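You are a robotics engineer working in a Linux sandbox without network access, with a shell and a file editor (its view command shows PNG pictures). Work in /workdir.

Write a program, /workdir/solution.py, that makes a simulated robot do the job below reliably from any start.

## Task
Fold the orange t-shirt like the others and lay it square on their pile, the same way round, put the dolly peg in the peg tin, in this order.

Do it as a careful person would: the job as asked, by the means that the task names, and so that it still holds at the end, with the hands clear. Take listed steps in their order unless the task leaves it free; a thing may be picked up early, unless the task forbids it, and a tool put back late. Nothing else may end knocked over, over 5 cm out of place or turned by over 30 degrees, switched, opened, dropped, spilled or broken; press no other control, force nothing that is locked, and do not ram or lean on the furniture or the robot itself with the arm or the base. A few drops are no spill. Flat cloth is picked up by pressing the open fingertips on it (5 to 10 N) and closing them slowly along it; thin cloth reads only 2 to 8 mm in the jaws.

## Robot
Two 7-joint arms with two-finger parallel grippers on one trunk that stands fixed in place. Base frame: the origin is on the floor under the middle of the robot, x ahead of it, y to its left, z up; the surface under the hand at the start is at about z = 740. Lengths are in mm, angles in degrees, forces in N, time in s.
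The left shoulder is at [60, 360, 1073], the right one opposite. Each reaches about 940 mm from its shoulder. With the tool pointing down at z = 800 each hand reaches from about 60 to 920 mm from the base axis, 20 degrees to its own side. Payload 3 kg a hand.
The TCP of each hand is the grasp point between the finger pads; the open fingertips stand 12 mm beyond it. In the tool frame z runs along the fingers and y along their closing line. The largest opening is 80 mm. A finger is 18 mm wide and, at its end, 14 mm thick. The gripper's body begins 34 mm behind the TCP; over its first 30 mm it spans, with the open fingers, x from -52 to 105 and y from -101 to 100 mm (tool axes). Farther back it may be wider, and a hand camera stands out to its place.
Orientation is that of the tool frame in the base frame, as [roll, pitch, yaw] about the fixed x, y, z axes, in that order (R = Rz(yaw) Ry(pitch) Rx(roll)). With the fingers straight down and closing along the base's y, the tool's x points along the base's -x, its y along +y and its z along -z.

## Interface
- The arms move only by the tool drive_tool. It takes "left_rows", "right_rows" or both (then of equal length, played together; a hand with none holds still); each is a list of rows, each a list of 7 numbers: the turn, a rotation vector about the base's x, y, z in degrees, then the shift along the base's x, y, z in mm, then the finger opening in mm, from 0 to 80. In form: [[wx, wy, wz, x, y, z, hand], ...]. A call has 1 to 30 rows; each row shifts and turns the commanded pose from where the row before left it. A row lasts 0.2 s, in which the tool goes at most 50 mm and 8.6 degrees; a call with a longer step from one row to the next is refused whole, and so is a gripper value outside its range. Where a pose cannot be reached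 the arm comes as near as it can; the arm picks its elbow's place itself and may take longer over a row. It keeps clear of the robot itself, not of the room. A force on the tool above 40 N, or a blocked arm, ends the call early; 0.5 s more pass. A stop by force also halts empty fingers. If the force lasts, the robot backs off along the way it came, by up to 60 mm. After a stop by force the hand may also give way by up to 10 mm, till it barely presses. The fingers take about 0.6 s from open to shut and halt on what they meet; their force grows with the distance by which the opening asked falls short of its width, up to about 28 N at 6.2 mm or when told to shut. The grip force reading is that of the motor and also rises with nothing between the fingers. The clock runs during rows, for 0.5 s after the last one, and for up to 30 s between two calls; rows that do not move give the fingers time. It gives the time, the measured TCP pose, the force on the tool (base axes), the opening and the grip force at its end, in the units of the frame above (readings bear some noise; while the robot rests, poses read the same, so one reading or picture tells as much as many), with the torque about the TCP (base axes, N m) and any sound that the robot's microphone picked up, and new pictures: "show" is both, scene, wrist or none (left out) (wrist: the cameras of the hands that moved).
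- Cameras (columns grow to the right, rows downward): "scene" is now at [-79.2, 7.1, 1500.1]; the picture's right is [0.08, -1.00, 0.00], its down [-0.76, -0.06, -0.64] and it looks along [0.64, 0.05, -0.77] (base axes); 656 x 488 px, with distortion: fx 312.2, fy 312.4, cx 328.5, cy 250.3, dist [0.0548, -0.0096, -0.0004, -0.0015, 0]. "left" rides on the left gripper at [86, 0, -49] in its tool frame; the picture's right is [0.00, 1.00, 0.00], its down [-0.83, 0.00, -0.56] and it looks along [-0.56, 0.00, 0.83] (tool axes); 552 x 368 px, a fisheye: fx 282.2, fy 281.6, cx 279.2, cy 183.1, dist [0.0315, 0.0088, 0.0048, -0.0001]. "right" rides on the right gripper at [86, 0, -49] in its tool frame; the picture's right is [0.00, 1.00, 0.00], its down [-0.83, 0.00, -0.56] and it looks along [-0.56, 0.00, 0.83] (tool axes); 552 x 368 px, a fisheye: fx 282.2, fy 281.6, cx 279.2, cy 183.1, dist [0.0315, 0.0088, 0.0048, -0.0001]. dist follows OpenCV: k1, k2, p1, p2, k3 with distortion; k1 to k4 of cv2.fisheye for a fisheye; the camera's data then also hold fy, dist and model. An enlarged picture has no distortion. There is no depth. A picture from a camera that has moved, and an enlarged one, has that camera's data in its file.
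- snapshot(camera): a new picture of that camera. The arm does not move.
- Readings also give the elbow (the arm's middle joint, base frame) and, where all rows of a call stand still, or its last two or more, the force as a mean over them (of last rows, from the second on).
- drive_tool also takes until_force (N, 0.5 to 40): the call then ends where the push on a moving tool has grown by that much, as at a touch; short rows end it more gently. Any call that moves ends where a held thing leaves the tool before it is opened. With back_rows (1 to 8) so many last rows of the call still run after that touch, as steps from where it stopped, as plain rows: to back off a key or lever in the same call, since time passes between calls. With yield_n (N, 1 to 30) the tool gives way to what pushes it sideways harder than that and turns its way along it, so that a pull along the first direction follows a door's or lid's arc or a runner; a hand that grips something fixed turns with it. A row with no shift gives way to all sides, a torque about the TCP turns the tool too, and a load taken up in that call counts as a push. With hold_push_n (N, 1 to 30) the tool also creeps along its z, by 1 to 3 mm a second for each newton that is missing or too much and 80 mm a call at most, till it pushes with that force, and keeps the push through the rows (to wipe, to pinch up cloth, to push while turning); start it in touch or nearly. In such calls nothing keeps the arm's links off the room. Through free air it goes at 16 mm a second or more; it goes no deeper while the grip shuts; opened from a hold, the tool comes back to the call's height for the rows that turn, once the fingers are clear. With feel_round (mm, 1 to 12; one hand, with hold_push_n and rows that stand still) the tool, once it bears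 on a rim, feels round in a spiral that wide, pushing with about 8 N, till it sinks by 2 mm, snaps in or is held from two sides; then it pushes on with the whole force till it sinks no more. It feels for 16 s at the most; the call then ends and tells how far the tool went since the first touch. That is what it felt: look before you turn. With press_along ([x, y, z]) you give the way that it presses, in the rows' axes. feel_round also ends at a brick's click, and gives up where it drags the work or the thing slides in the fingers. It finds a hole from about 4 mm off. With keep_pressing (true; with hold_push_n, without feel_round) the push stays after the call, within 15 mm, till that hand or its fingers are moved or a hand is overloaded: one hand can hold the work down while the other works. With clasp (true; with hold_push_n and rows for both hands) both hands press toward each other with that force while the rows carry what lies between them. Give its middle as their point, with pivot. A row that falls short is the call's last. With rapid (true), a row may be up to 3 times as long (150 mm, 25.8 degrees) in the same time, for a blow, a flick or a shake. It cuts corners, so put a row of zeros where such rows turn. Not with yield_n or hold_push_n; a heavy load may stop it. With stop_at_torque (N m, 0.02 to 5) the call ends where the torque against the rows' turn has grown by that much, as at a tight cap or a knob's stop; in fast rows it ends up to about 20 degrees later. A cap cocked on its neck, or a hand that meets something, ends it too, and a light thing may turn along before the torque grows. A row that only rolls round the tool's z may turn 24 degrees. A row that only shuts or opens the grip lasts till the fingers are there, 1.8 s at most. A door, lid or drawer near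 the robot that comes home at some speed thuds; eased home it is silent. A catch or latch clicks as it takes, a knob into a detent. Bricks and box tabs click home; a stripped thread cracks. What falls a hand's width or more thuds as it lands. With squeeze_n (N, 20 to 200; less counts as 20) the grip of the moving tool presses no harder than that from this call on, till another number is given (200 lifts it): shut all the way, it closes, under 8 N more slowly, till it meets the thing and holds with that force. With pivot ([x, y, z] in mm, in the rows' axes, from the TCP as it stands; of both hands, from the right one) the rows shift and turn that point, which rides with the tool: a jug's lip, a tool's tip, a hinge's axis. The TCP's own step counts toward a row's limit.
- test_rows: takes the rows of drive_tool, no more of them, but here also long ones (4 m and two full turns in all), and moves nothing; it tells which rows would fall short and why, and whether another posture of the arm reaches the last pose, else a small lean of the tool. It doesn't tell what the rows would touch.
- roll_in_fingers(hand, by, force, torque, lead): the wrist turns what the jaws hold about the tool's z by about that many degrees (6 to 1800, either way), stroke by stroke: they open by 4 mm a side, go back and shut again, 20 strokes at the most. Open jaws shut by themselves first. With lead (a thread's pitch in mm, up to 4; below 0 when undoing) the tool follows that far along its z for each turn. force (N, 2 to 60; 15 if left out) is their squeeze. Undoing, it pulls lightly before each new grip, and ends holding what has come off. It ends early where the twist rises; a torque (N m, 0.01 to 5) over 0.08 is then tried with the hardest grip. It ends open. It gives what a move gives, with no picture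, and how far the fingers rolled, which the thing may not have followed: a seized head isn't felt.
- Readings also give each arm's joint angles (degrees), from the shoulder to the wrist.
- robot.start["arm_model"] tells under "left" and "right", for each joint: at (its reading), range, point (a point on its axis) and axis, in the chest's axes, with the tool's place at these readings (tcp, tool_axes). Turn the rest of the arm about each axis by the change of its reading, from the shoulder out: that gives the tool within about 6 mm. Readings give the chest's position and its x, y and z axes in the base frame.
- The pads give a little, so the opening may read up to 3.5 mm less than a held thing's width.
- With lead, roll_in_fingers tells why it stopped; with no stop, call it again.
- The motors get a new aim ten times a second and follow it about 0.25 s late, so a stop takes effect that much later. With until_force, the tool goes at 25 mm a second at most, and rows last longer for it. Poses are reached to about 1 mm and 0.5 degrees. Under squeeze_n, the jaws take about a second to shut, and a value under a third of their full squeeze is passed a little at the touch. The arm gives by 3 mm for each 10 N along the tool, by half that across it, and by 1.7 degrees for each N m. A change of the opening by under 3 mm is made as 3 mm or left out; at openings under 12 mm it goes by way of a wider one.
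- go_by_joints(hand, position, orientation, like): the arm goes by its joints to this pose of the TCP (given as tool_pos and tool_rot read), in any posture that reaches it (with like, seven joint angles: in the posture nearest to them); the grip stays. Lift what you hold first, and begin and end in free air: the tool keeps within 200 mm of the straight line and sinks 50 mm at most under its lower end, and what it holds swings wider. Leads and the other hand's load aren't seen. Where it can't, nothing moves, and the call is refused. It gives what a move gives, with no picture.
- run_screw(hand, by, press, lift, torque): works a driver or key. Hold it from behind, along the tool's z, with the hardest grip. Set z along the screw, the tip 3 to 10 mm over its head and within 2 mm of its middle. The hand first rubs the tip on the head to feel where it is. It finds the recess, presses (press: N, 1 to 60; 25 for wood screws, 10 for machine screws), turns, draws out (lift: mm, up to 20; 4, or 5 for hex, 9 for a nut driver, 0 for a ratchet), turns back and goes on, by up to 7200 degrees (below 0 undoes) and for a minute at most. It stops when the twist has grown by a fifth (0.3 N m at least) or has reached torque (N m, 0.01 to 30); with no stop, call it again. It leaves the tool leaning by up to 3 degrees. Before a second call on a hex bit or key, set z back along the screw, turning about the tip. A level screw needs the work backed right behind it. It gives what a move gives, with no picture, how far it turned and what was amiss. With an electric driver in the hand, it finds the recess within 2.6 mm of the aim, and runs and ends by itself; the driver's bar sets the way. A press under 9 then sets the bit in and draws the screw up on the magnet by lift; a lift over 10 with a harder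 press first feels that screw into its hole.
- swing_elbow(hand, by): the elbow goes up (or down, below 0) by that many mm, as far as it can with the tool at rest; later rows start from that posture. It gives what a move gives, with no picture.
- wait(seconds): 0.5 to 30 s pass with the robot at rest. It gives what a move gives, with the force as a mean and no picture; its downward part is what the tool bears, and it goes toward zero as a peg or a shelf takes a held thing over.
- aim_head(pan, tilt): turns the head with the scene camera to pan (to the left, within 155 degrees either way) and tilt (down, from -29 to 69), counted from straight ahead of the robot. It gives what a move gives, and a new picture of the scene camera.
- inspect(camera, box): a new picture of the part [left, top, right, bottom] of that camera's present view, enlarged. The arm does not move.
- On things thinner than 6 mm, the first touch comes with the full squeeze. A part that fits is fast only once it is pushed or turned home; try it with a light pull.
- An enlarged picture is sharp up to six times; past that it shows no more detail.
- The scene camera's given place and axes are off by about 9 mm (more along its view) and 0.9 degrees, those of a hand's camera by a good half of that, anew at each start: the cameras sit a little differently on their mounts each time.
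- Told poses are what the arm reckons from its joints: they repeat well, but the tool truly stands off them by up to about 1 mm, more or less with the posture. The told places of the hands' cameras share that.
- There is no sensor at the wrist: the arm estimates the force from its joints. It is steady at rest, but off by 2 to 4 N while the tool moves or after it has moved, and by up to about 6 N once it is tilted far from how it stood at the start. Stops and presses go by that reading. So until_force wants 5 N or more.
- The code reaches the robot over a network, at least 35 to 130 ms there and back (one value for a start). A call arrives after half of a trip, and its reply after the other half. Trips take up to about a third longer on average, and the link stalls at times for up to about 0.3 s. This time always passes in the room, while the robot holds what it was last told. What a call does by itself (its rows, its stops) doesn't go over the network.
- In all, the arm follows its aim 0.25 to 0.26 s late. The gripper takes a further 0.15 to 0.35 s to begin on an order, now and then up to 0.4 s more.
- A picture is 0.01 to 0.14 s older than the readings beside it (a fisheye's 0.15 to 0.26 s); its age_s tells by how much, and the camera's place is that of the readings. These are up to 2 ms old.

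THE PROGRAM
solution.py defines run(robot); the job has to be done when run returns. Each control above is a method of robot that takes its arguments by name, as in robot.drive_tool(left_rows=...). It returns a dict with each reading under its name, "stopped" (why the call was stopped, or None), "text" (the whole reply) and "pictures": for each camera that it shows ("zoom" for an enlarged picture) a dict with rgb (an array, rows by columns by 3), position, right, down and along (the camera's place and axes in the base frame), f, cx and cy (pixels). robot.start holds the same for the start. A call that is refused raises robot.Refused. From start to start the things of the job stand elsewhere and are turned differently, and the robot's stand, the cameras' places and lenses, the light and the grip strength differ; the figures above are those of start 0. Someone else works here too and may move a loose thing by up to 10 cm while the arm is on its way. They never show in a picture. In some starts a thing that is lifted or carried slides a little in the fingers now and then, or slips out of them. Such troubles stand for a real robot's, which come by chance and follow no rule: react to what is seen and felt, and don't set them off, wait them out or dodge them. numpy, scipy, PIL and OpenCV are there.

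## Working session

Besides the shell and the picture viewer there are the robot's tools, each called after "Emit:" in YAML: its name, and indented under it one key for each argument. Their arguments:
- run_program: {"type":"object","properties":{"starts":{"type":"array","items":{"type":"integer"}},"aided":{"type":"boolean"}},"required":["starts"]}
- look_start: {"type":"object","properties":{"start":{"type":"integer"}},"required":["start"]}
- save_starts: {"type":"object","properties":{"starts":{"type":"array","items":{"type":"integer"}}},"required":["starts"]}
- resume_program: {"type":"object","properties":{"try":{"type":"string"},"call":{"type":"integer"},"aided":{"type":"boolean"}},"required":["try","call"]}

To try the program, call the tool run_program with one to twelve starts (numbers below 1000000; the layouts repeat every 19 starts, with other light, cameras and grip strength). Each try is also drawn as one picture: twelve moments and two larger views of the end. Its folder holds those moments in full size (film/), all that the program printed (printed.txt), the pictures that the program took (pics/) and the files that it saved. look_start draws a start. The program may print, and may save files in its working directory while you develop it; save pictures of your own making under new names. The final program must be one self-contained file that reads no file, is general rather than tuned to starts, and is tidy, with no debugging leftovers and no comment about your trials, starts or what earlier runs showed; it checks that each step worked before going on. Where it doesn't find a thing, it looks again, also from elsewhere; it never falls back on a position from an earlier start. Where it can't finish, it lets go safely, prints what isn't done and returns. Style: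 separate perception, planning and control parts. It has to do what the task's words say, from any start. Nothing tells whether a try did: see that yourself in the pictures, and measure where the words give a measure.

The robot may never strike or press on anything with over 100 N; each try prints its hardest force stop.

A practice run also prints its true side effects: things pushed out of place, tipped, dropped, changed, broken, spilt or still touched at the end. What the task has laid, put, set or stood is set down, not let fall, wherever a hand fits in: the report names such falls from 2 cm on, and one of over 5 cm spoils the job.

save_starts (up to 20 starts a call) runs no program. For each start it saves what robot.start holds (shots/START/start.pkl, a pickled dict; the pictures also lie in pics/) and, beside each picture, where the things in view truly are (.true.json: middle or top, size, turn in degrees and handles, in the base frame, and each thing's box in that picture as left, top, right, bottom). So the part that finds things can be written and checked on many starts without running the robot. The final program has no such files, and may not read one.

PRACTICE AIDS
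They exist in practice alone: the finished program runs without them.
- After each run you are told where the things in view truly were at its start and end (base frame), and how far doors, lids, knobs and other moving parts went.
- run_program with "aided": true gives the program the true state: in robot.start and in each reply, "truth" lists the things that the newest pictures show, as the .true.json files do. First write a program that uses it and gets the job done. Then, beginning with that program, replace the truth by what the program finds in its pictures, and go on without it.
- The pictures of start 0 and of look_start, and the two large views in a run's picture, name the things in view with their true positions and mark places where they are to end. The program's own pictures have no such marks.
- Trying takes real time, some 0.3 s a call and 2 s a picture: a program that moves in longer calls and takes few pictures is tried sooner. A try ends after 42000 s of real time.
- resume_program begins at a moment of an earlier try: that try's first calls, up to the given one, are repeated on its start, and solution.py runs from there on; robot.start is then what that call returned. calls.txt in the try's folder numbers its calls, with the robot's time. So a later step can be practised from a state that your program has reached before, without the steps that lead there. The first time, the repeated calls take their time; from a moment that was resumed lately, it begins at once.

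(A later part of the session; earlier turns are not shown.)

```bash
cd /workdir && cat src/d1_arms.py
```

```text
# ======================================================================================
# Control
# ======================================================================================

class Arms:
    """Moves the hands through poses and works their fingers."""

    def __init__(self, robot):
        self.robot, self.reading = robot, robot.start
        self.jaws = dict.fromkeys(HANDS, OPEN)

    def pose(self, hand):
        point = np.array(self.reading[hand + '_tool_pos'], float)
        axes = Rotation.from_euler('xyz', self.reading[hand + '_tool_rot'], degrees=True).as_matrix()
        up = -axes[:, 2]
        pose = make_pose(point, point[2], 0.0, unit(heading(up)) * heading((up[2], length(up[:2]))))
        pose[3] = within_wrist(hand, point, -heading(tool_axes(pose).T @ axes[:, 0]))
        return pose

    def opening(self, hand):
        return self.reading[hand + '_opening']

    def holds(self, hand):
        return self.jaws[hand] == 0 and self.opening(hand) > 0.6

    def drive(self, steps, **options):
        """Play each hand's steps (turn, shift and opening); a stop that was not asked for is a setback."""
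        for first in range(0, len(next(iter(steps.values()))), 30):
            rows = {hand + '_rows': np.array(steps[hand][first:first + 30], float).tolist() for hand in steps}
            try:
                self.reading = self.robot.drive_tool(**rows, **options)
            except self.robot.Refused as refusal:
                raise Setback(f'a move was refused: {refusal}') from refusal
            if self.reading['stopped']:
                if 'until_force' in options:
                    return
                raise Setback(self.reading['stopped'])

    def follow(self, ways, step=45.0, rest=0, **options):
        """Move the hands together, each through its list of poses."""
        now = {hand: self.pose(hand) for hand in ways}
        steps = {hand: [] for hand in ways}
        for goals in zip(*ways.values()):
            changes = {hand: goal - now[hand] for hand, goal in zip(ways, goals)}
            count = 1 + int(max(max(length(d[:3]) / step, length(d[3:]) / 7.0) for d in changes.values()))
            for hand, _ in itertools.product(ways, range(count)):
                then = now[hand] + changes[hand] / count
                turn = Rotation.from_matrix(tool_axes(then) @ tool_axes(now[hand]).T).as_rotvec(degrees=True)
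                steps[hand].append([*turn, *(then - now[hand])[:3], self.jaws[hand]])
                now[hand] = then
        self.drive({hand: steps[hand] + [[0.0] * 6 + [self.jaws[hand]]] * rest for hand in ways}, **options)

    def arrive(self, goals, tolerance):
        """See that the hands are at their poses; a move that fell short is taken up again."""
        for _ in range(3):
            if all(length((self.pose(hand) - goal)[:3]) < tolerance for hand, goal in goals.items()):
                return
            self.follow({hand: [goal] for hand, goal in goals.items()})
        raise Setback('a hand does not get to its place')

    def carry(self, ways, **options):
        """Follow the ways with something in each hand, and see that it is still there."""
        ways = {hand: [eased(hand, pose) for pose in way] for hand, way in ways.items()}
        self.follow(ways, **options)
        if not all(map(self.holds, ways)):
            raise Setback('what was held has slipped out of the fingers')
        if 'until_force' not in options:
            self.arrive({hand: way[-1] for hand, way in ways.items()}, 15.0)

    def rise(self, hands, z):
        ways = {hand: [eased(hand, at_height(self.pose(hand), z))] for hand in hands if self.pose(hand)[2] < z - 10}
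        if ways:
            self.follow(ways)

    def swing(self, hand, pose):
        """Take a hand through free air by its joints, which also brings its elbow back up."""
        angles = Rotation.from_matrix(tool_axes(pose)).as_euler('xyz', degrees=True)
        try:
            self.reading = self.robot.go_by_joints(hand=hand, position=pose[:3].tolist(), orientation=angles.tolist(),
                                                   like=[float(angle) for angle in posture(hand, pose)[0]])
        except self.robot.Refused:
            self.follow({hand: [eased(hand, between) for between in np.linspace(self.pose(hand), pose, 6)]})
        if self.reading['stopped']:
            raise Setback(self.reading['stopped'])

    def travel(self, goals, **options):
        """Bring empty hands to poses, over all that stands on the table; an idle hand makes way."""
        places = {hand: PARKING[hand] for hand in HANDS if not self.holds(hand)}
        places.update(goals)
        above = {hand: eased(hand, at_height(pose, max(pose[2], TRAVEL_Z))) for hand, pose in places.items()
                 if length(at_height(pose - self.pose(hand), 0)) > 60}
        self.rise(above, TRAVEL_Z)
        self.rise(places, HOP_Z)
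        for hand in sorted(above, key=lambda hand: -arm_gap({hand: above[hand], OTHER[hand]: self.pose(OTHER[hand])})):
            self.swing(hand, above[hand])
        if goals:
            self.follow({hand: [eased(hand, at_height(goal, max(goal[2], z))) for z in (HOP_Z, min(goal[2] + 18, HOP_Z), 0)]
                         for hand, goal in goals.items()}, **options)
            self.arrive(goals, 12.0)

    def pinch(self, pinches, thickness=0.0):
        """Press the open fingers on the cloth and shut them along it."""
        self.jaws.update({hand: pinch.width for hand, pinch in pinches.items()})
        self.travel({hand: at_height(pinch.pose, pinch.pose[2] + 6 + thickness) for hand, pinch in pinches.items()})
        self.jaws.update(dict.fromkeys(pinches, 0.0))
        self.drive({hand: [[0.0] * 6 + [pinch.width]] * int(4 + thickness / 3)
                    + [[0, 0, 0, *pinch.slide / 5, 0, pinch.width * left / 5] for left in (4, 3, 2, 1, 0)]
                    for hand, pinch in pinches.items()}, hold_push_n=7)

    def pinch_both(self, plans, thickness=0.0):
        """Try pairs of pinches till both hands hold the cloth."""
        for pinches in plans:
            self.pinch({hand: pinch for hand, pinch in pinches.items() if not self.holds(hand)}, thickness=thickness)
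            if all(map(self.holds, HANDS)):
                return
        raise Setback('the shirt could not be pinched with both hands')

    def release(self, directions, width=28.0):
        """Open the fingers a little and draw them off the cloth, each hand in its direction."""
        self.jaws.update(dict.fromkeys(directions, width))
        self.drive({hand: [[0.0] * 6 + [width]] for hand in directions})
        self.follow({hand: [eased(hand, self.pose(hand) + make_pose(on * unit(direction), up, 0.0))
                            for on, up in ((12, 4), (24, 24), (24, 68))] for hand, direction in directions.items()})


class Eyes:
    """Takes pictures with the hands' cameras."""

    # Camera places from which the two hands survey the table: x, y to the hand's side, height, yaw, lean.
    SURVEY = ((330, 280, 400, 40, 0), (430, 300, 480, 0, 24), (500, 500, 520, 90, 24),
              (640, 420, 420, 130, 12), (600, 290, 580, 175, 24))

    def __init__(self, arms):
        self.arms = arms
        self.mounts, self.table_tints = {}, {}

    def survey(self):
        """Look over the whole table from several places; this also tells how the cameras sit."""
        shots = {hand: [] for hand in HANDS}
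        self.arms.jaws = dict.fromkeys(HANDS, OPEN)
        for x, y, height, yaw, lean in self.SURVEY:
            self.arms.travel({hand: camera_pose((x, y * side), height, -yaw * side, lean)
                              for hand, side in SIDE.items()}, rest=2, show='wrist')
            for hand in HANDS:
                shots[hand].append((self.arms.reading['pictures'][hand], self.arms.pose(hand)))
        sights = []
        for hand in HANDS:
            self.mounts[hand] = find_mount(shots[hand])
            views = [View(picture, pose, self.mounts[hand]) for picture, pose in shots[hand]]
            if hand not in self.table_tints:
                self.table_tints[hand] = find_table_tint(views)
            sights += [Sight(view, self.table_tints[hand], TableMap.GRID, TABLE) for view in views]
        return TableMap(sights)

    def look(self, hand, point, radius, z, height=520.0):
        """An enlarged picture of the surroundings of a point, taken from above and laid on the level z."""
        self.arms.jaws[hand] = OPEN
        self.arms.travel({hand: plan_look(hand, point, height, self.arms.pose(hand)[3])})
        pose, mount = self.arms.pose(hand), self.mounts[hand]
        picture = self.arms.robot.inspect(camera=hand, box=picture_box(pose, point, radius))['pictures']['zoom']
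        grid = Grid(point - 1.2 * radius, point + 1.2 * radius, 1.0)
        return Sight(View(picture, pose, mount), self.table_tints[hand], grid, z)


class Bench:
    """What all steps share: the robot, the map of the table and the lane where there is room to work."""

    def __init__(self, robot):
        self.arms = Arms(robot)
        self.eyes = Eyes(self.arms)
        self.table = self.eyes.survey()
        self.lane = plan_lane(self.table)

    @contextmanager
    def trying(self):
        """After a setback within this block the hands are emptied and the job goes on below it."""
        try:
            yield
        except Setback as setback:
            print(f'Setback: {setback}')
            self.let_go()

    def let_go(self):
        """Set down in the lane whatever the hands hold, and lift them off."""
        arms = self.arms
        poses = {hand: arms.pose(hand) for hand in HANDS if arms.holds(hand)}
        if poses:
            middle = np.mean(list(poses.values()), 0)
            shift = self.lane.to_table((300, 0)) - middle[:2]
            with suppress(Setback):
                if middle[2] > TABLE + 45:
                    arms.follow({hand: [eased(hand, make_pose(pose[:2] + share * shift, z, pose[3]))
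                                        for share, z in ((0, max(pose[2], HOP_Z)), (1, HOP_Z), (1, TABLE + 30))]
                                 for hand, pose in poses.items()})
            with suppress(Setback):
                arms.release(dict.fromkeys(poses, self.lane.angle), width=50.0)
        arms.jaws = dict.fromkeys(HANDS, 50.0)
```

```bash
cd /workdir && cat src/e1_unfold.py src/e2_fold.py dev/hook.py dev/t6.py dev/mk.sh dev/sum.sh
```

```text
class Spreading:
    """Takes the shirt out of its heap and lays it flat and face down along the lane."""

    HANG_Z, HOLD_Z = TABLE + 550.0, TABLE + 480.0

    def __init__(self, bench):
        self.bench, self.arms, self.eyes, self.table = bench, bench.arms, bench.eyes, bench.table
        self.finder = LieFinder()

    @property
    def lane(self):
        return self.bench.lane

    def run(self, heap=None):
        """Gives the spread cloth and its frame, which runs from the collar to the hem."""
        if heap is not None:
            with self.bench.trying():
                self.fetch(heap)
                self.hang_by_far_ends(self.look(), self.lane.to_table((400, 40)))
        for turn, allowed in enumerate(np.linspace(0.06, 0.08, 12)):
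            with self.bench.trying():
                cloth = self.look()
                lie, misfit = self.finder.fit(cloth, creased=False)
                if misfit < allowed and not cloth.print_shows and abs(wrap(lie.angle - self.lane.angle, 180)) < 20:
                    collar = collar_of(cloth, lie)[0].origin
                    return cloth, Frame(collar, heading((lie.x, lie.y) - collar))
                if misfit > 0.06:
                    creased = self.finder.fit(cloth, creased=True)
                    lie, misfit = creased if creased[1] < misfit - 0.015 else (lie, misfit)
                if misfit > 0.2 or not self.lay_again(cloth, lie):
                    self.hang_by_far_ends(cloth, cloth.middle + 600 * unit(90 - 100 * turn))
        raise Setback('the shirt does not come to lie flat')

    def look(self):
        """The shirt in the lane; if it lies elsewhere it is fetched first."""
        middle = self.lane.to_table((SHIRT_LENGTH / 2, 0))
        for _ in range(3):
            sight = self.eyes.look('right', middle, 330, TABLE + 5)
            self.table.update(sight)
            self.bench.lane = plan_lane(self.table)
            with suppress(Setback):
                cloth = Cloth(sight)
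                if length(cloth.middle - middle) < 200:
                    return cloth
            self.fetch(self.eyes.survey().find_shirt())
        raise Setback('the shirt does not come to lie in the lane')

    def lay_again(self, cloth, lie):
        """Lift the shirt by its shoulders or its hem and lay it down in the direction that puts its back on top."""
        shoulders, hem = shoulder_holds(cloth, lie), hem_holds(cloth, lie)
        for holds, order, away in ((shoulders, 1, False), (hem, 1, True), (shoulders, -1, True), (hem, -1, False)):
            for left, right in (edges[::order] for edges in holds):
                turn = wrap(heading(left.point - right.point) - 90 - self.lane.angle)
                plans = abs(turn) < 110 and plan_two_pinches((left, right), self.table, swivel=45)
                if plans:
                    self.arms.pinch_both(plans)
                    self.lay(away)
                    return True
        return False

    def fetch(self, point):
        """Lift the heap by its top, or flat cloth by a pinch, and draw it out along the lane."""
        hand = 'left' if point[1] > 0 else 'right'
        for attempt in range(4):
            cloth = Cloth(self.eyes.look(hand, point, 200, TABLE + 50, height=400))
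            point = cloth.middle if attempt == 0 else cloth.innermost()
            pose = eased(hand, make_pose(point, TABLE + 56, 0.0))
            if attempt < 2:
                self.arms.jaws[hand] = 40.0
                self.arms.travel({hand: pose})
                self.arms.jaws[hand] = 0.0
                self.arms.follow({hand: [pose]}, rest=1)
            else:
                self.arms.pinch({hand: Pinch(at_height(pose, TABLE + 12), np.zeros(2), 50.0, 0.0)}, thickness=45)
            if self.arms.holds(hand):
                break
        yaw = self.lane.angle - 90 * SIDE[hand]
        first = make_pose(self.lane.to_table((-20, 40 * SIDE[hand])), TABLE + 440, yaw)
        last = make_pose(self.lane.to_table((380, 40 * SIDE[hand])), TABLE + 55, yaw)
        self.arms.carry({hand: [at_height(pose, TABLE + 440), first]}, rest=2)
        self.arms.carry({hand: plan_drawing(first, last)})
        self.arms.release({hand: self.lane.angle}, width=60.0)

    def take_tip(self, hand, cloth, away_from):
        for tip in cloth.tips(away_from)[:4]:
            for depth in (28, 40):
                pinch = plan_pinch(hand, tip, depth, self.table, self.arms.pose(hand)[3], swivel=90)
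                if pinch:
                    self.arms.pinch({hand: pinch}, thickness=2)
                    if self.arms.holds(hand):
                        return
        raise Setback('no tip of the shirt could be pinched')

    def hang_by_far_ends(self, cloth, away_from):
        """Hang the shirt from a tip in the right hand, draw it out, take its other end with the left and lay it."""
        self.take_tip('right', cloth, away_from)
        pose = self.arms.pose('right')
        first = make_pose(self.lane.to_table((250, 180)), self.HANG_Z, pose[3])
        last = make_pose(self.lane.to_table((150, -320)), TABLE + 230, pose[3])
        self.arms.carry({'right': [at_height(pose, TABLE + 200), first]}, rest=3)
        self.arms.carry({'right': plan_drawing(first, last)})
        cloth = Cloth(self.eyes.look('left', self.lane.to_table((220, 90)), 240, TABLE + 8, height=420))
        self.take_tip('left', cloth, last[:2])
        self.lay(away=True)

    def stretch(self, along):
        """Lift the shirt with both hands and pull it taut between them; gives the pair of poses at that span."""
        poses = {hand: self.arms.pose(hand) for hand in HANDS}
        across = (poses['left'] - poses['right'])[:2]
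        turn = wrap(self.lane.angle + 90 - heading(across))
        pair = Pair(self.lane, {hand: poses[hand][3] + turn for hand in HANDS}, max(length(across) - 15, 190.0))
        lifted, held = pair.at(max(along, 140), TABLE + 270), pair.at(along, self.HOLD_Z)
        self.arms.carry({hand: [at_height(poses[hand], poses[hand][2] + 70), lifted[hand], held[hand]]
                         for hand in HANDS})
        self.arms.carry({hand: [pose] for hand, pose in pair._replace(span=520).at(along, self.HOLD_Z).items()},
                        step=6, until_force=5)
        return pair._replace(span=length((self.arms.pose('left') - self.arms.pose('right'))[:2]) - 18)

    def lay(self, away):
        """Lay the shirt down with both hands while going away from the robot or toward it."""
        first, last = plan_laying_away(self.stretch(40), self.table) if away else plan_laying_toward(self.stretch(250))
        self.arms.carry({hand: plan_drawing(first[hand], plan_letting_go(hand, last[hand], self.table))
                         for hand in HANDS})
        self.arms.release(dict.fromkeys(HANDS, self.lane.angle + (0 if away else 180)))


class Folding:
    """Folds the spread shirt to the size of those on the pile: both sides onto its back, then in half."""

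    def __init__(self, bench, size):
        self.bench, self.arms, self.eyes, self.table = bench, bench.arms, bench.eyes, bench.table
        self.size = size

    def look(self, point):
        return Cloth(self.eyes.look('right', point, 280, TABLE + 8))

    def fold_sides(self, cloth, frame):
        half_width = self.size[1] / 2
        for side, other_half in ((1, HEM[1] - 4), (-1, half_width)):
            for _ in range(4):
                skew = side * (other_half - reach_out(cloth.outline, frame, 370, -side))
                frame = Frame(frame.origin, frame.angle + heading((370, skew)))
                flap = plan_flap(cloth.outline, frame, side, half_width)
                if not flap:
                    break
                with self.bench.trying():
                    self.turn_over(flap)
                cloth = self.look(frame.to_table((SHIRT_LENGTH / 2, 0)))
                frame = Frame(find_collar(cloth.outline, frame)[0].origin, frame.angle)
        return Slab(cloth.outline, frame.angle)

    def turn_over(self, flap):
        for depth in FLAP_DEPTH + np.array([0, 8, 16]):
            yaws = {hand: self.arms.pose(hand)[3] for hand in HANDS}
            hand, pinch, last = plan_flap_hand(flap, depth, self.table, yaws)
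            self.arms.pinch({hand: pinch}, thickness=2)
            if self.arms.holds(hand):
                self.arms.carry({hand: plan_arch(self.arms.pose(hand), last, flap.arch)})
                self.arms.release({hand: flap.edge.inward}, width=25.0)
                return
        raise Setback('a side of the shirt could not be pinched')

    def halve(self, strip):
        """Carry the shoulders over to the hem with both hands."""
        with self.bench.trying():
            self.arms.pinch_both(plan_two_pinches(shoulder_edges(strip), self.table, swivel=0), thickness=3)
            self.arms.carry(plan_halving(strip, {hand: self.arms.pose(hand) for hand in HANDS}, self.table))
            self.arms.release(dict.fromkeys(HANDS, strip.frame.angle), width=25.0)
        return Slab(self.look(strip.frame.to_table((60, 0))).outline, strip.frame.angle)


class Stacking:
    """Slides the folded shirt beside the pile and draws it up onto the pile by its edge."""

    GAP = 100.0

    def __init__(self, bench):
        self.bench, self.arms, self.eyes, self.table = bench, bench.arms, bench.eyes, bench.table
        point = self.table.find_pile()
        self.hand = 'left' if point[1] > 0 else 'right'
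        self.pile = self.look_at_pile(point)

    def look_at_pile(self, point):
        sight = self.eyes.look(self.hand, point, 220, PILE_TOP - 4, height=440)
        return Slab(find_blob(sight.green, sight.grid, (25e3, 7e4), 'the pile of shirts')).collar_first()

    def look_at_shirt(self, frame, floor):
        return Slab(Cloth(self.eyes.look(self.hand, frame.origin, 200, floor + 14, height=440)).outline, frame.angle)

    def run(self, package):
        self.pile = self.look_at_pile(self.pile.frame.origin)
        frame = self.pile.frame
        side = np.sign(frame.from_table(package.frame.origin)[1])
        beside = Frame(frame.to_table((0, side * ((self.pile.size[1] + package.size[1]) / 2 + self.GAP))), frame.angle)
        for _ in range(4):
            off = beside.from_table(package.frame.origin)
            if np.all(np.abs(off) < (8, 20)) and abs(wrap(package.frame.angle - frame.angle)) < 2:
                break
            package = self.look_at_shirt(self.slide(package.frame, beside), TABLE)
        self.draw_up(package, side)
        return self.look_at_shirt(frame, PILE_TOP)

    def slide(self, now, goal):
        """Press the open fingers on the folded shirt and push it over the table; gives where it should then lie."""
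        hand, turn = self.hand, np.clip(wrap(goal.angle - now.angle), -100, 100)
        middle = (yaw_middle(hand, now.origin) + yaw_middle(hand, goal.origin) - turn) / 2
        yaw = middle + wrap(now.angle + 90 - middle, 180)
        self.arms.jaws[hand] = OPEN
        self.arms.travel({hand: eased(hand, make_pose(now.origin, TABLE + 26, yaw))})
        self.arms.drive({hand: [[0.0] * 6 + [OPEN]] * 3}, hold_push_n=5)
        last = make_pose(goal.origin, self.arms.pose(hand)[2], yaw + turn)
        self.arms.follow({hand: [last]}, step=25, hold_push_n=5)
        return Frame(goal.origin, now.angle + turn)

    def draw_up(self, package, side):
        hand, frame = self.hand, package.frame
        spot = frame.to_table((0, -side * (package.size[1] / 2 - 36)))
        closing = frame.angle + 90 * side
        flip = min((-90, 90), key=lambda flip: abs(wrap(closing + flip - yaw_middle(hand, spot))))
        self.arms.pinch({hand: make_pinch(hand, spot, closing, flip, 0, width=52.0, tilt=5.0)}, thickness=6)
        first = self.arms.pose(hand)
        end = self.pile.frame.to_table(frame.from_table(first[:2]) - (0, 13 * side))
        yaw = first[3] + wrap(self.pile.frame.angle - frame.angle)
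        way = length(first[:2] - end)
        self.arms.carry({hand: [make_pose(end + (first[:2] - end) * left / way, PILE_TOP + z, yaw) for left, z in
                                ((way + 10, 28), (way - 5, 68), (130, 68), (90, 58), (12, 58), (0, 30))]}, step=30)
        self.arms.release({hand: closing + 180}, width=35.0)


class PegPutting:
    """Puts the dolly peg in its tin."""

    def __init__(self, bench):
        self.bench, self.arms, self.eyes, self.table = bench, bench.arms, bench.eyes, bench.table

    def look(self, point, z):
        return self.eyes.look('left' if point[1] > 0 else 'right', point, 170, z, height=340)

    def run(self):
        grid = TableMap.GRID
        tin = Slab(find_blob(self.table.agreed('yellow') & self.table.top, grid, (6e3, 4e4), 'the peg tin')).frame
        peg = find_peg(self.table.agreed('wood') & self.table.top, self.table.agreed('bare'), grid)
        for _ in range(5):
            sight = self.look(tin.origin, TIN_RIM)
            tin = Slab(find_blob(sight.yellow, sight.grid, (6e3, 4e4), 'the peg tin')).frame
            sight = sight.on_level(TIN_FLOOR + PEG_WIDTH / 2)
            inside = find_peg(sight.wood, sight.yellow, sight.grid)
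            if inside and np.all(np.abs(tin.from_table(inside.origin)) < (25, 45)):
                return
            if peg:
                sight = self.look(peg.origin, TABLE + PEG_WIDTH / 2)
                peg = find_peg(sight.wood, sight.bare, sight.grid)
            if not peg:
                raise Setback('the dolly peg is not in sight')
            self.table.update(sight)
            self.table.leave_out(peg.to_table([(-70, -28), (70, -28), (70, 28), (-70, 28)]))
            hand, take, put = plan_peg_move(peg, tin, self.table)
            if self.take(hand, take):
                self.put(hand, take, put)
                peg = Frame(put[:2], put[3])
        raise Setback('the dolly peg does not come to lie in its tin')

    def take(self, hand, pose):
        self.arms.jaws[hand] = PEG_OPENING
        self.arms.travel({hand: pose})
        self.arms.jaws[hand] = 0.0
        self.arms.drive({hand: [[0.0] * 7]})
        return self.arms.opening(hand) > PEG_WIDTH / 2

    def put(self, hand, first, last):
        """Carry the peg low, rising only over what is in the way, and set it down."""
        way = []
        for pose in np.linspace(first, last, 14):
            ends = pose[:2] + np.outer((-1, 0, 1), PEG_LENGTH / 2 * unit(pose[3]))
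            at_goal = length(pose[:2] - last[:2]) < 170
            blocked = self.table.clearance(ends).min() < 15 and not at_goal
            way.append(at_height(pose, pose[2] + (THING_HEIGHT + 10 if blocked else 38)))
        self.arms.carry({hand: [*way, at_height(last, last[2] + 12)]})
        self.arms.follow({hand: [last]}, step=6, until_force=6)
        self.arms.jaws[hand] = PEG_WIDTH + 14
        self.arms.drive({hand: [[0, 0, 0, 0, 0, up, self.arms.jaws[hand]] for up in (0, 0, 20, 45)]})


# ---- dev hooks
import pickle, time, traceback
LOG = open('log.txt', 'w'); T0 = time.time(); PICS = []
np.set_printoptions(precision=1, suppress=True, linewidth=200)
def log(*a):
    print(*a, file=LOG, flush=True)
def R(x):
    return np.round(np.asarray(x, float)).astype(int).tolist()
_drive = Arms.drive
def drive(self, steps, **o):
    try:
        _drive(self, steps, **o)
    finally:
        r = self.reading
        who = [f.name for f in traceback.extract_stack()[-7:-1] if f.name not in ('follow', 'run', '<module>', 'wrapped')][-3:]
        log('t=%.0f/%.0f' % (r['t'], time.time() - T0), '.'.join(who), *['%s%s f%s w%.1f g%.0f' % (h[0], R(self.pose(h)), R(r[h + '_contact_force']), r[h + '_opening'], r[h + '_gripper_force']) for h in steps], (r['stopped'] or '')[:110])
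Arms.drive = drive
_follow = Arms.follow
def follow(self, ways, **o):
    _follow(self, ways, **o)
    for h, w in ways.items():
        e = self.pose(h) - w[-1]
        if np.abs(e).max() > 8 and 'until_force' not in o: log('  SHORT', h, R(e), R(self.reading[h + '_joint angles']), 'gap %.0f' % arm_gap({h: self.pose(h) for h in HANDS}), [l[:200] for l in self.reading['text'].split(chr(10)) if 'short' in l or 'row' in l][:1])
Arms.follow = follow
class Spy:
    def __init__(self, robot): self._r = robot; self.truth = None; self.n = 0
    def __getattr__(self, k):
        f = getattr(self._r, k)
        if k in ('start', 'Refused'): return f
        def wrapped(**kw):
            try: r = f(**kw); self.n += 1
            except self._r.Refused as e: log('  REFUSED', k, str(e)[:250]); raise
            if k == 'inspect': self.truth = r.get('truth')
            return r
        return wrapped
def flush():
    if PICS:
        s, im = PICS[-1]
        cv2.imwrite('o%02d.jpg' % len(PICS), im.transpose(1, 0, 2)[::-1, ::-1, ::-1])
def draw(points, colour, closed=True):
    s, im = PICS[-1]
    if len(points): cv2.polylines(im, [np.round(s.grid.cells(points)).astype(np.int32)], closed, colour, 2)
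    flush()
_look = Eyes.look
def look(self, hand, point, radius, z, **k):
    s = _look(self, hand, point, radius, z, **k)
    PICS.append((s, s.rgb.copy())); flush()
    t = [t for t in self.arms.robot.truth or [] if 'orange' in t['name']]
    pickle.dump(dict(view=vars(s.view), tint=s.table_tint, point=point, radius=radius, z=z, truth=self.arms.robot.truth), open('o%02d.pkl' % len(PICS), 'wb'))
    log('LOOK', len(PICS), 'call', self.arms.robot.n, *([R(t[0]['own_corners']), R(t[0]['neck']), t[0]['lies_open'], t[0]['top_z']] if t else []))
    if t:
        for p, c in zip(t[0]['own_corners'] + [t[0]['neck']], ((0, 0, 255), (0, 255, 255), (255, 0, 255), (255, 255, 255), (0, 0, 0))):
            draw(np.array(p[:2]) + 5 * unit(np.arange(0, 360, 45)).T, c)
    return s
Eyes.look = look
_fit = LieFinder.fit
def fit(self, cloth, creased):
    lie, m = _fit(self, cloth, creased)
    log('  FIT', creased, np.array(lie), '%.2f %.2f misfit %.3f' % (lie.scale_x, lie.scale_y, m), 'area', cloth.area, 'print', cloth.print_shows)
    if creased or m < .15:
        for l in lie.layers(SHIRT): draw(l, (255, 255, 0) if creased else (255, 255, 255))
    return lie, m
LieFinder.fit = fit
_pinch = Arms.pinch
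def pinch(self, pinches, **k):
    for p in pinches.values():
        d = p.slide / length(p.slide) * p.width / 2
        draw([p.pose[:2] - d, p.pose[:2] + d], (0, 255, 0))
    _pinch(self, pinches, **k)
Arms.pinch = pinch
_survey = Eyes.survey
def survey(self):
    t = _survey(self)
    log('MOUNTS', {h: np.round(m, 3).tolist() for h, m in self.mounts.items()}, {h: np.round(m.astype(float), 3).tolist() for h, m in self.table_tints.items()})
    pickle.dump([(vars(s.view), s.table_tint) for s in t.sights], open('survey.pkl', 'wb'))
    return t
Eyes.survey = survey
_lane = plan_lane
def plan_lane(table):
    l = _lane(table); log('  LANE', R(l.origin), l.angle)
    im = np.dstack([table.top * 120, table.things * 255, table.GRID.fill(l.to_table(SHIRT * (-1, 1) + (435, 0))) * 255]).astype(np.uint8)
    cv2.imwrite('map.png', im.transpose(1, 0, 2)[::-1, ::-1])
    return l
def print(*a, file=None, **k):
    import builtins
    builtins.print(*a, file=file, **k)
    if file is None: log('PRINT', *a)
def resumed(robot):
    """A bench rebuilt from the saved calibration whose hand positions match best."""
    import base64, zlib
    b = Bench.__new__(Bench); b.arms = arms = Arms(Spy(robot)); b.eyes = Eyes(arms)
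    arms.jaws = {h: 0.0 if arms.opening(h) < 15 else arms.opening(h) if arms.opening(h) < 75 else OPEN for h in HANDS}
    b.table = t = b.eyes.survey()
    t._set_things(t.things & (depth_inside(~ndimage.binary_fill_holes(t.agreed('orange', 0.3)), t.GRID) > 20), t.low)
    b.lane = plan_lane(t)
    return b
_slab = Slab.__init__
def slab(self, outline, about=None):
    _slab(self, outline, about)
    log('  SLAB', R(self.frame.origin), '%.1f' % self.frame.angle, R(self.size), '%.3f' % self.fullness)
    if PICS: draw(self.frame.to_table(self.size / 2 * np.array([(1, 1), (1, -1), (-1, -1), (-1, 1)])), (255, 255, 255))
Slab.__init__ = slab
_flap = plan_flap
def plan_flap(cloth, frame, side, half):
    f = _flap(cloth, frame, side, half)
    draw(frame.to_table([(0, half * side), (430, half * side)]), (0, 255, 255))
    if f: draw(f.target + 3 * unit(np.arange(0, 360, 45)).T, (0, 255, 0))
    log('  SIDES', R(frame.origin), '%.1f' % frame.angle, [R([reach_out(cloth, frame, s, d) for s in (40, 120, 200, 300, 380)]) for d in (1, -1)], f and (R(frame.from_table(f.edge.point)), R(frame.from_table(f.target))))
    return f
V = dict(over=40)
_swing = Arms.swing
def swing(self, hand, pose):
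    _swing(self, hand, pose)
    j = np.array(self.reading[hand + '_joint angles']); e = self.pose(hand) - pose
    if np.abs(j - posture(hand, pose)[0]).max() > SWING_LOG or np.abs(e).max() > 4: log('  SWING', hand, 't=%.0f' % self.reading['t'], R(pose), R(e), R(j), R(j - posture(hand, pose)[0]))
Arms.swing = swing
SWING_LOG = 35
_collar = find_collar
def find_collar(outline, rough):
    f, m = _collar(outline, rough); log('  COLLAR', R(f.origin), R(f.angle), '%.1f' % m)
    draw(f.to_table(COLLAR), (0, 255, 255), False)
    return f, m
def run(robot):
    b = Bench(Spy(robot))
    try:
        K = Stacking(b); F = Folding(b, K.pile.size + (8, 8))
        strip = F.fold_sides(*Spreading(b).run(b.table.find_shirt()))
        log('STRIP'); package = F.halve(strip)
        log('PACKAGE'); K.run(package)
        log('STACKED'); PegPutting(b).run()
    except Setback as e:
        print('setback', e); log(traceback.format_exc())
cd /workdir; cat src/*.py dev/hook.py $1 > solution.py; python -m py_compile solution.py; date
cd /workdir; for d in $(ls -d runs/$1_* | sort -V); do echo "== $d looks $(grep -c ^LOOK $d/log.txt)"; grep "SHORT\|REFUSED\|SWING\|PRINT\|Error\|$2" $d/log.txt | cut -c1-${3:-170}; done
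```

```bash
cd /workdir && cat dev/key.py dev/pick.py dev/mock.py dev/ed.py; python dev/key.py 029 330; ls runs/029_start190 | head -80; cat shots/0/pics/000_scene.true.json | head -120
```

```text
import sys,glob,re,cv2,numpy as np,pickle
# key.py run width [starts]: strip, package, before and after drawing up; centred on the cloth
run,w=sys.argv[1],int(sys.argv[2]); rows=[]
ds=[f'runs/{run}_start{s}' for s in sys.argv[3:]] or sorted(glob.glob(f'runs/{run}_*'),key=lambda s:int(s.split('start')[1]))
def tile(d,n,half):
    im=cv2.imread(f'{d}/o{n:02d}.jpg') if n else None
    if im is None: return np.zeros((w,w,3),np.uint8)
    f=im.astype(float); m=(f[...,2]>2.2*f[...,0]+10)&(f[...,2]>1.35*f[...,1]); ys,xs=np.nonzero(m)
    c=(float(np.median(xs)),float(np.median(ys))) if len(xs)>500 else (len(im)/2,)*2
    im=cv2.resize(cv2.getRectSubPix(im,(2*half,2*half),c),(w,w),interpolation=cv2.INTER_AREA)
    lab=d.split('start')[1]+':%d'%n
    cv2.putText(im,lab,(3,12),0,0.42,(0,0,0),3);cv2.putText(im,lab,(3,12),0,0.42,(255,255,255),1); return im
for d in ds:
    n=0; k={}
    for l in open(d+'/log.txt'):
        if l.startswith('LOOK'): n=int(l.split()[1])
        if l.startswith('  SIDES') and k.get('last')!='S': k['FLAT']=n; k['last']='S'
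        if l.startswith('  FIT'): k['last']='F'
        if l.strip() in ('STRIP','PACKAGE','STACKED'): k[l.strip()]=n
        if 'draw_up' in l: k['UP']=n
    rows.append(np.hstack([tile(d,k.get(x),h) for x,h in (('FLAT',280),('STRIP',250),('PACKAGE',160),('UP',160),('STACKED',180))]))
cv2.imwrite('pics/a.png',np.vstack(rows))
import sys,glob,cv2,numpy as np
# pick.py width cols crop run:start:n,n,n ...   (n may be a-b)
w,cols,crop=int(sys.argv[1]),int(sys.argv[2]),float(sys.argv[3]); ims=[]
for a in sys.argv[4:]:
    run,st,ns=a.split(':')
    fs=sorted(glob.glob(f'runs/{int(run):03d}_start{st}/o*.jpg'),key=lambda f:int(f.split('/o')[-1][:-4]))
    idx=[]
    for n in ns.split(','):
        if n.startswith('-'): idx+=list(range(max(len(fs)+int(n),0),len(fs)))
        elif '-' in n: idx+=list(range(int(n.split('-')[0])-1,int(n.split('-')[1])))
        else: idx.append(int(n)-1)
    for i in idx:
        if i>=len(fs): ims.append(np.zeros((w,w,3),np.uint8)); continue
        im=cv2.imread(fs[i]); n=int(len(im)*crop); im=cv2.resize(im[n:len(im)-n,n:len(im)-n],(w,w),interpolation=cv2.INTER_AREA)
        lab=f'{run}:{st}:{i+1}'
        cv2.putText(im,lab,(3,12),0,0.42,(0,0,0),3);cv2.putText(im,lab,(3,12),0,0.42,(255,255,255),1); ims.append(im)
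while len(ims)%cols: ims.append(np.zeros((w,w,3),np.uint8))
cv2.imwrite('pics/a.png',np.vstack([np.hstack(ims[i:i+cols]) for i in range(0,len(ims),cols)]))
import os,sys,glob,pickle
os.makedirs('/tmp/mock',exist_ok=True); os.chdir('/tmp/mock')
exec(''.join(open(f).read() for f in sorted(glob.glob('/workdir/src/*.py'))+['/workdir/dev/hook.py']))
def view(d):
    v=View.__new__(View); v.__dict__.update(d); return v
def table_of(d):
    return TableMap([Sight(view(v),t,TableMap.GRID,TABLE) for v,t in pickle.load(open('/workdir/runs/'+d+'/survey.pkl','rb'))])
def sight_of(d,n,z=None):
    o=pickle.load(open('/workdir/runs/%s/o%02d.pkl'%(d,n),'rb')); p,r=o['point'],o['radius']
    s=Sight(view(o['view']),o['tint'],Grid(p-1.2*r,p+1.2*r,1.),z or o['z']); s.truth=o['truth']
    PICS.append((s,s.rgb.copy())); return s
class Mock:
    class Refused(Exception): pass
    def __init__(s):
        s.p={h:PARKING[h][:3].copy() for h in HANDS}; s.r={h:tool_axes(PARKING[h]) for h in HANDS}; s.w=dict.fromkeys(HANDS,80.); s.start=s.read()
    def read(s):
        d=dict(t=0,stopped=None,text='')
        for h in HANDS: d.update({h+'_tool_pos':s.p[h].tolist(),h+'_tool_rot':Rotation.from_matrix(s.r[h]).as_euler('xyz',degrees=True),h+'_opening':max(s.w[h],s.held),h+'_contact_force':[0,0,0],h+'_gripper_force':25,h+'_joint angles':[0]*7})
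        return d
    held=2.4
    def drive_tool(s,**k):
        for h in HANDS:
            for row in k.get(h+'_rows',[]):
                assert length(row[:3])<=8.6 and length(row[3:6])<=50,row
                s.p[h]=s.p[h]+row[3:6]; s.r[h]=Rotation.from_rotvec(row[:3],degrees=True).as_matrix()@s.r[h]; s.w[h]=row[6]
                if 'until_force' in k: break
        return s.read()
    def go_by_joints(s,hand,position,orientation,like):
        s.p[hand]=np.array(position); s.r[hand]=Rotation.from_euler('xyz',orientation,degrees=True).as_matrix(); return s.read()
SWING_LOG=1e9
class MockEyes:
    def __init__(s,d,ns): s.d,s.ns=d,list(ns)
    def look(s,*a,**k):
        if not s.ns: raise StopIteration
        return sight_of(s.d,s.ns.pop(0))
def sub(p,a,b):
    p='/workdir/'+p; s=open(p).read(); assert s.count(a)==1,(p,a,s.count(a)); open(p,'w').write(s.replace(a,b))
def between(p,a,b,new):
    p='/workdir/'+p; s=open(p).read(); i=s.index(a); j=s.index(b,i) if b else len(s); open(p,'w').write(s[:i]+new+s[j:])
calls.txt
film
film.png
log.txt
map.png
o01.jpg
o01.pkl
o02.jpg
o02.pkl
o03.jpg
o03.pkl
o04.jpg
o04.pkl
o05.jpg
o05.pkl
o06.jpg
o06.pkl
o07.jpg
o07.pkl
o08.jpg
o08.pkl
o09.jpg
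o09.pkl
o10.jpg
o10.pkl
o11.jpg
o11.pkl
o12.jpg
o12.pkl
o13.jpg
o13.pkl
o14.jpg
o14.pkl
o15.jpg
o15.pkl
o16.jpg
o16.pkl
o17.jpg
o17.pkl
o18.jpg
o18.pkl
o19.jpg
o19.pkl
o20.jpg
o20.pkl
o21.jpg
o21.pkl
o22.jpg
o22.pkl
pics
printed.txt
solution.py
survey.pkl
{"time_s": 0.0, "things": [{"name": "orange t-shirt", "centre": [475.0, 360.0, 770.0], "corners": [[351.0, 296.0, 749.0], [512.0, 257.0, 750.0], [579.0, 419.0, 781.0], [380.0, 442.0, 754.0]], "top_z": 818.0, "own_corners": [[449.0, 379.0, 746.0], [436.0, 357.0, 746.0], [477.0, 269.0, 745.0], [394.0, 445.0, 745.0]], "lies_open": 0.25, "neck": [497.0, 403.0, 745.0], "box": [189, 232, 269, 305]}, {"name": "dolly peg", "centre": [739.0, 318.0, 748.0], "size": [100.0, 16.0, 16.0], "yaw": -33.0, "tilt": 0, "foot_top_z": [740.0, 756.0], "box": [252, 201, 275, 219]}, {"name": "peg tin", "top": [719.0, -389.0, 744.0], "size": [124.0, 94.0], "yaw": -93.0}, {"name": "shallow laundry basket", "centre": [461.0, 349.0, 765.0], "size": [235.0, 245.0, 50.0], "yaw": -97.0, "tilt": 0, "foot_top_z": [740.0, 790.0], "box": [169, 228, 281, 316]}, {"name": "yellow two-by-two brick", "centre": [366.0, 569.0, 752.0], "size": [32.0, 32.0, 23.0], "yaw": 94.0, "tilt": 0, "foot_top_z": [740.0, 763.0], "box": [132, 288, 151, 302]}, {"name": "blue two-by-two brick", "centre": [483.0, 601.0, 752.0], "size": [32.0, 32.0, 23.0], "yaw": 87.0, "tilt": 0, "foot_top_z": [740.0, 763.0], "box": [141, 255, 160, 268]}, {"name": "blue two-by-four brick", "centre": [364.0, 646.0, 752.0], "size": [64.0, 32.0, 23.0], "yaw": -91.0, "tilt": 0, "foot_top_z": [740.0, 763.0], "box": [98, 286, 130, 302]}, {"name": "clear blue two-by-two brick", "centre": [486.0, 664.0, 752.0], "size": [32.0, 32.0, 23.0], "yaw": -94.0, "tilt": 0, "foot_top_z": [740.0, 763.0], "box": [121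, 253, 140, 266]}, {"name": "yellow two-by-two brick", "centre": [426.0, 721.0, 752.0], "size": [32.0, 32.0, 23.0], "yaw": -92.0, "tilt": 0, "foot_top_z": [740.0, 763.0], "box": [89, 267, 110, 281]}, {"name": "yellow two-by-two brick", "centre": [364.0, 720.0, 752.0], "size": [32.0, 32.0, 23.0], "yaw": 86.0, "tilt": 0, "foot_top_z": [740.0, 763.0], "box": [75, 285, 99, 300]}, {"name": "black two-by-two brick", "centre": [482.0, 723.0, 752.0], "size": [32.0, 32.0, 23.0], "yaw": 94.0, "tilt": 0, "foot_top_z": [740.0, 763.0], "box": [101, 253, 119, 265]}, {"name": "red two-by-four brick", "centre": [546.0, 704.0, 752.0], "size": [64.0, 32.0, 23.0], "yaw": 91.0, "tilt": 0, "foot_top_z": [740.0, 763.0], "box": [113, 238, 141, 250]}]}
```

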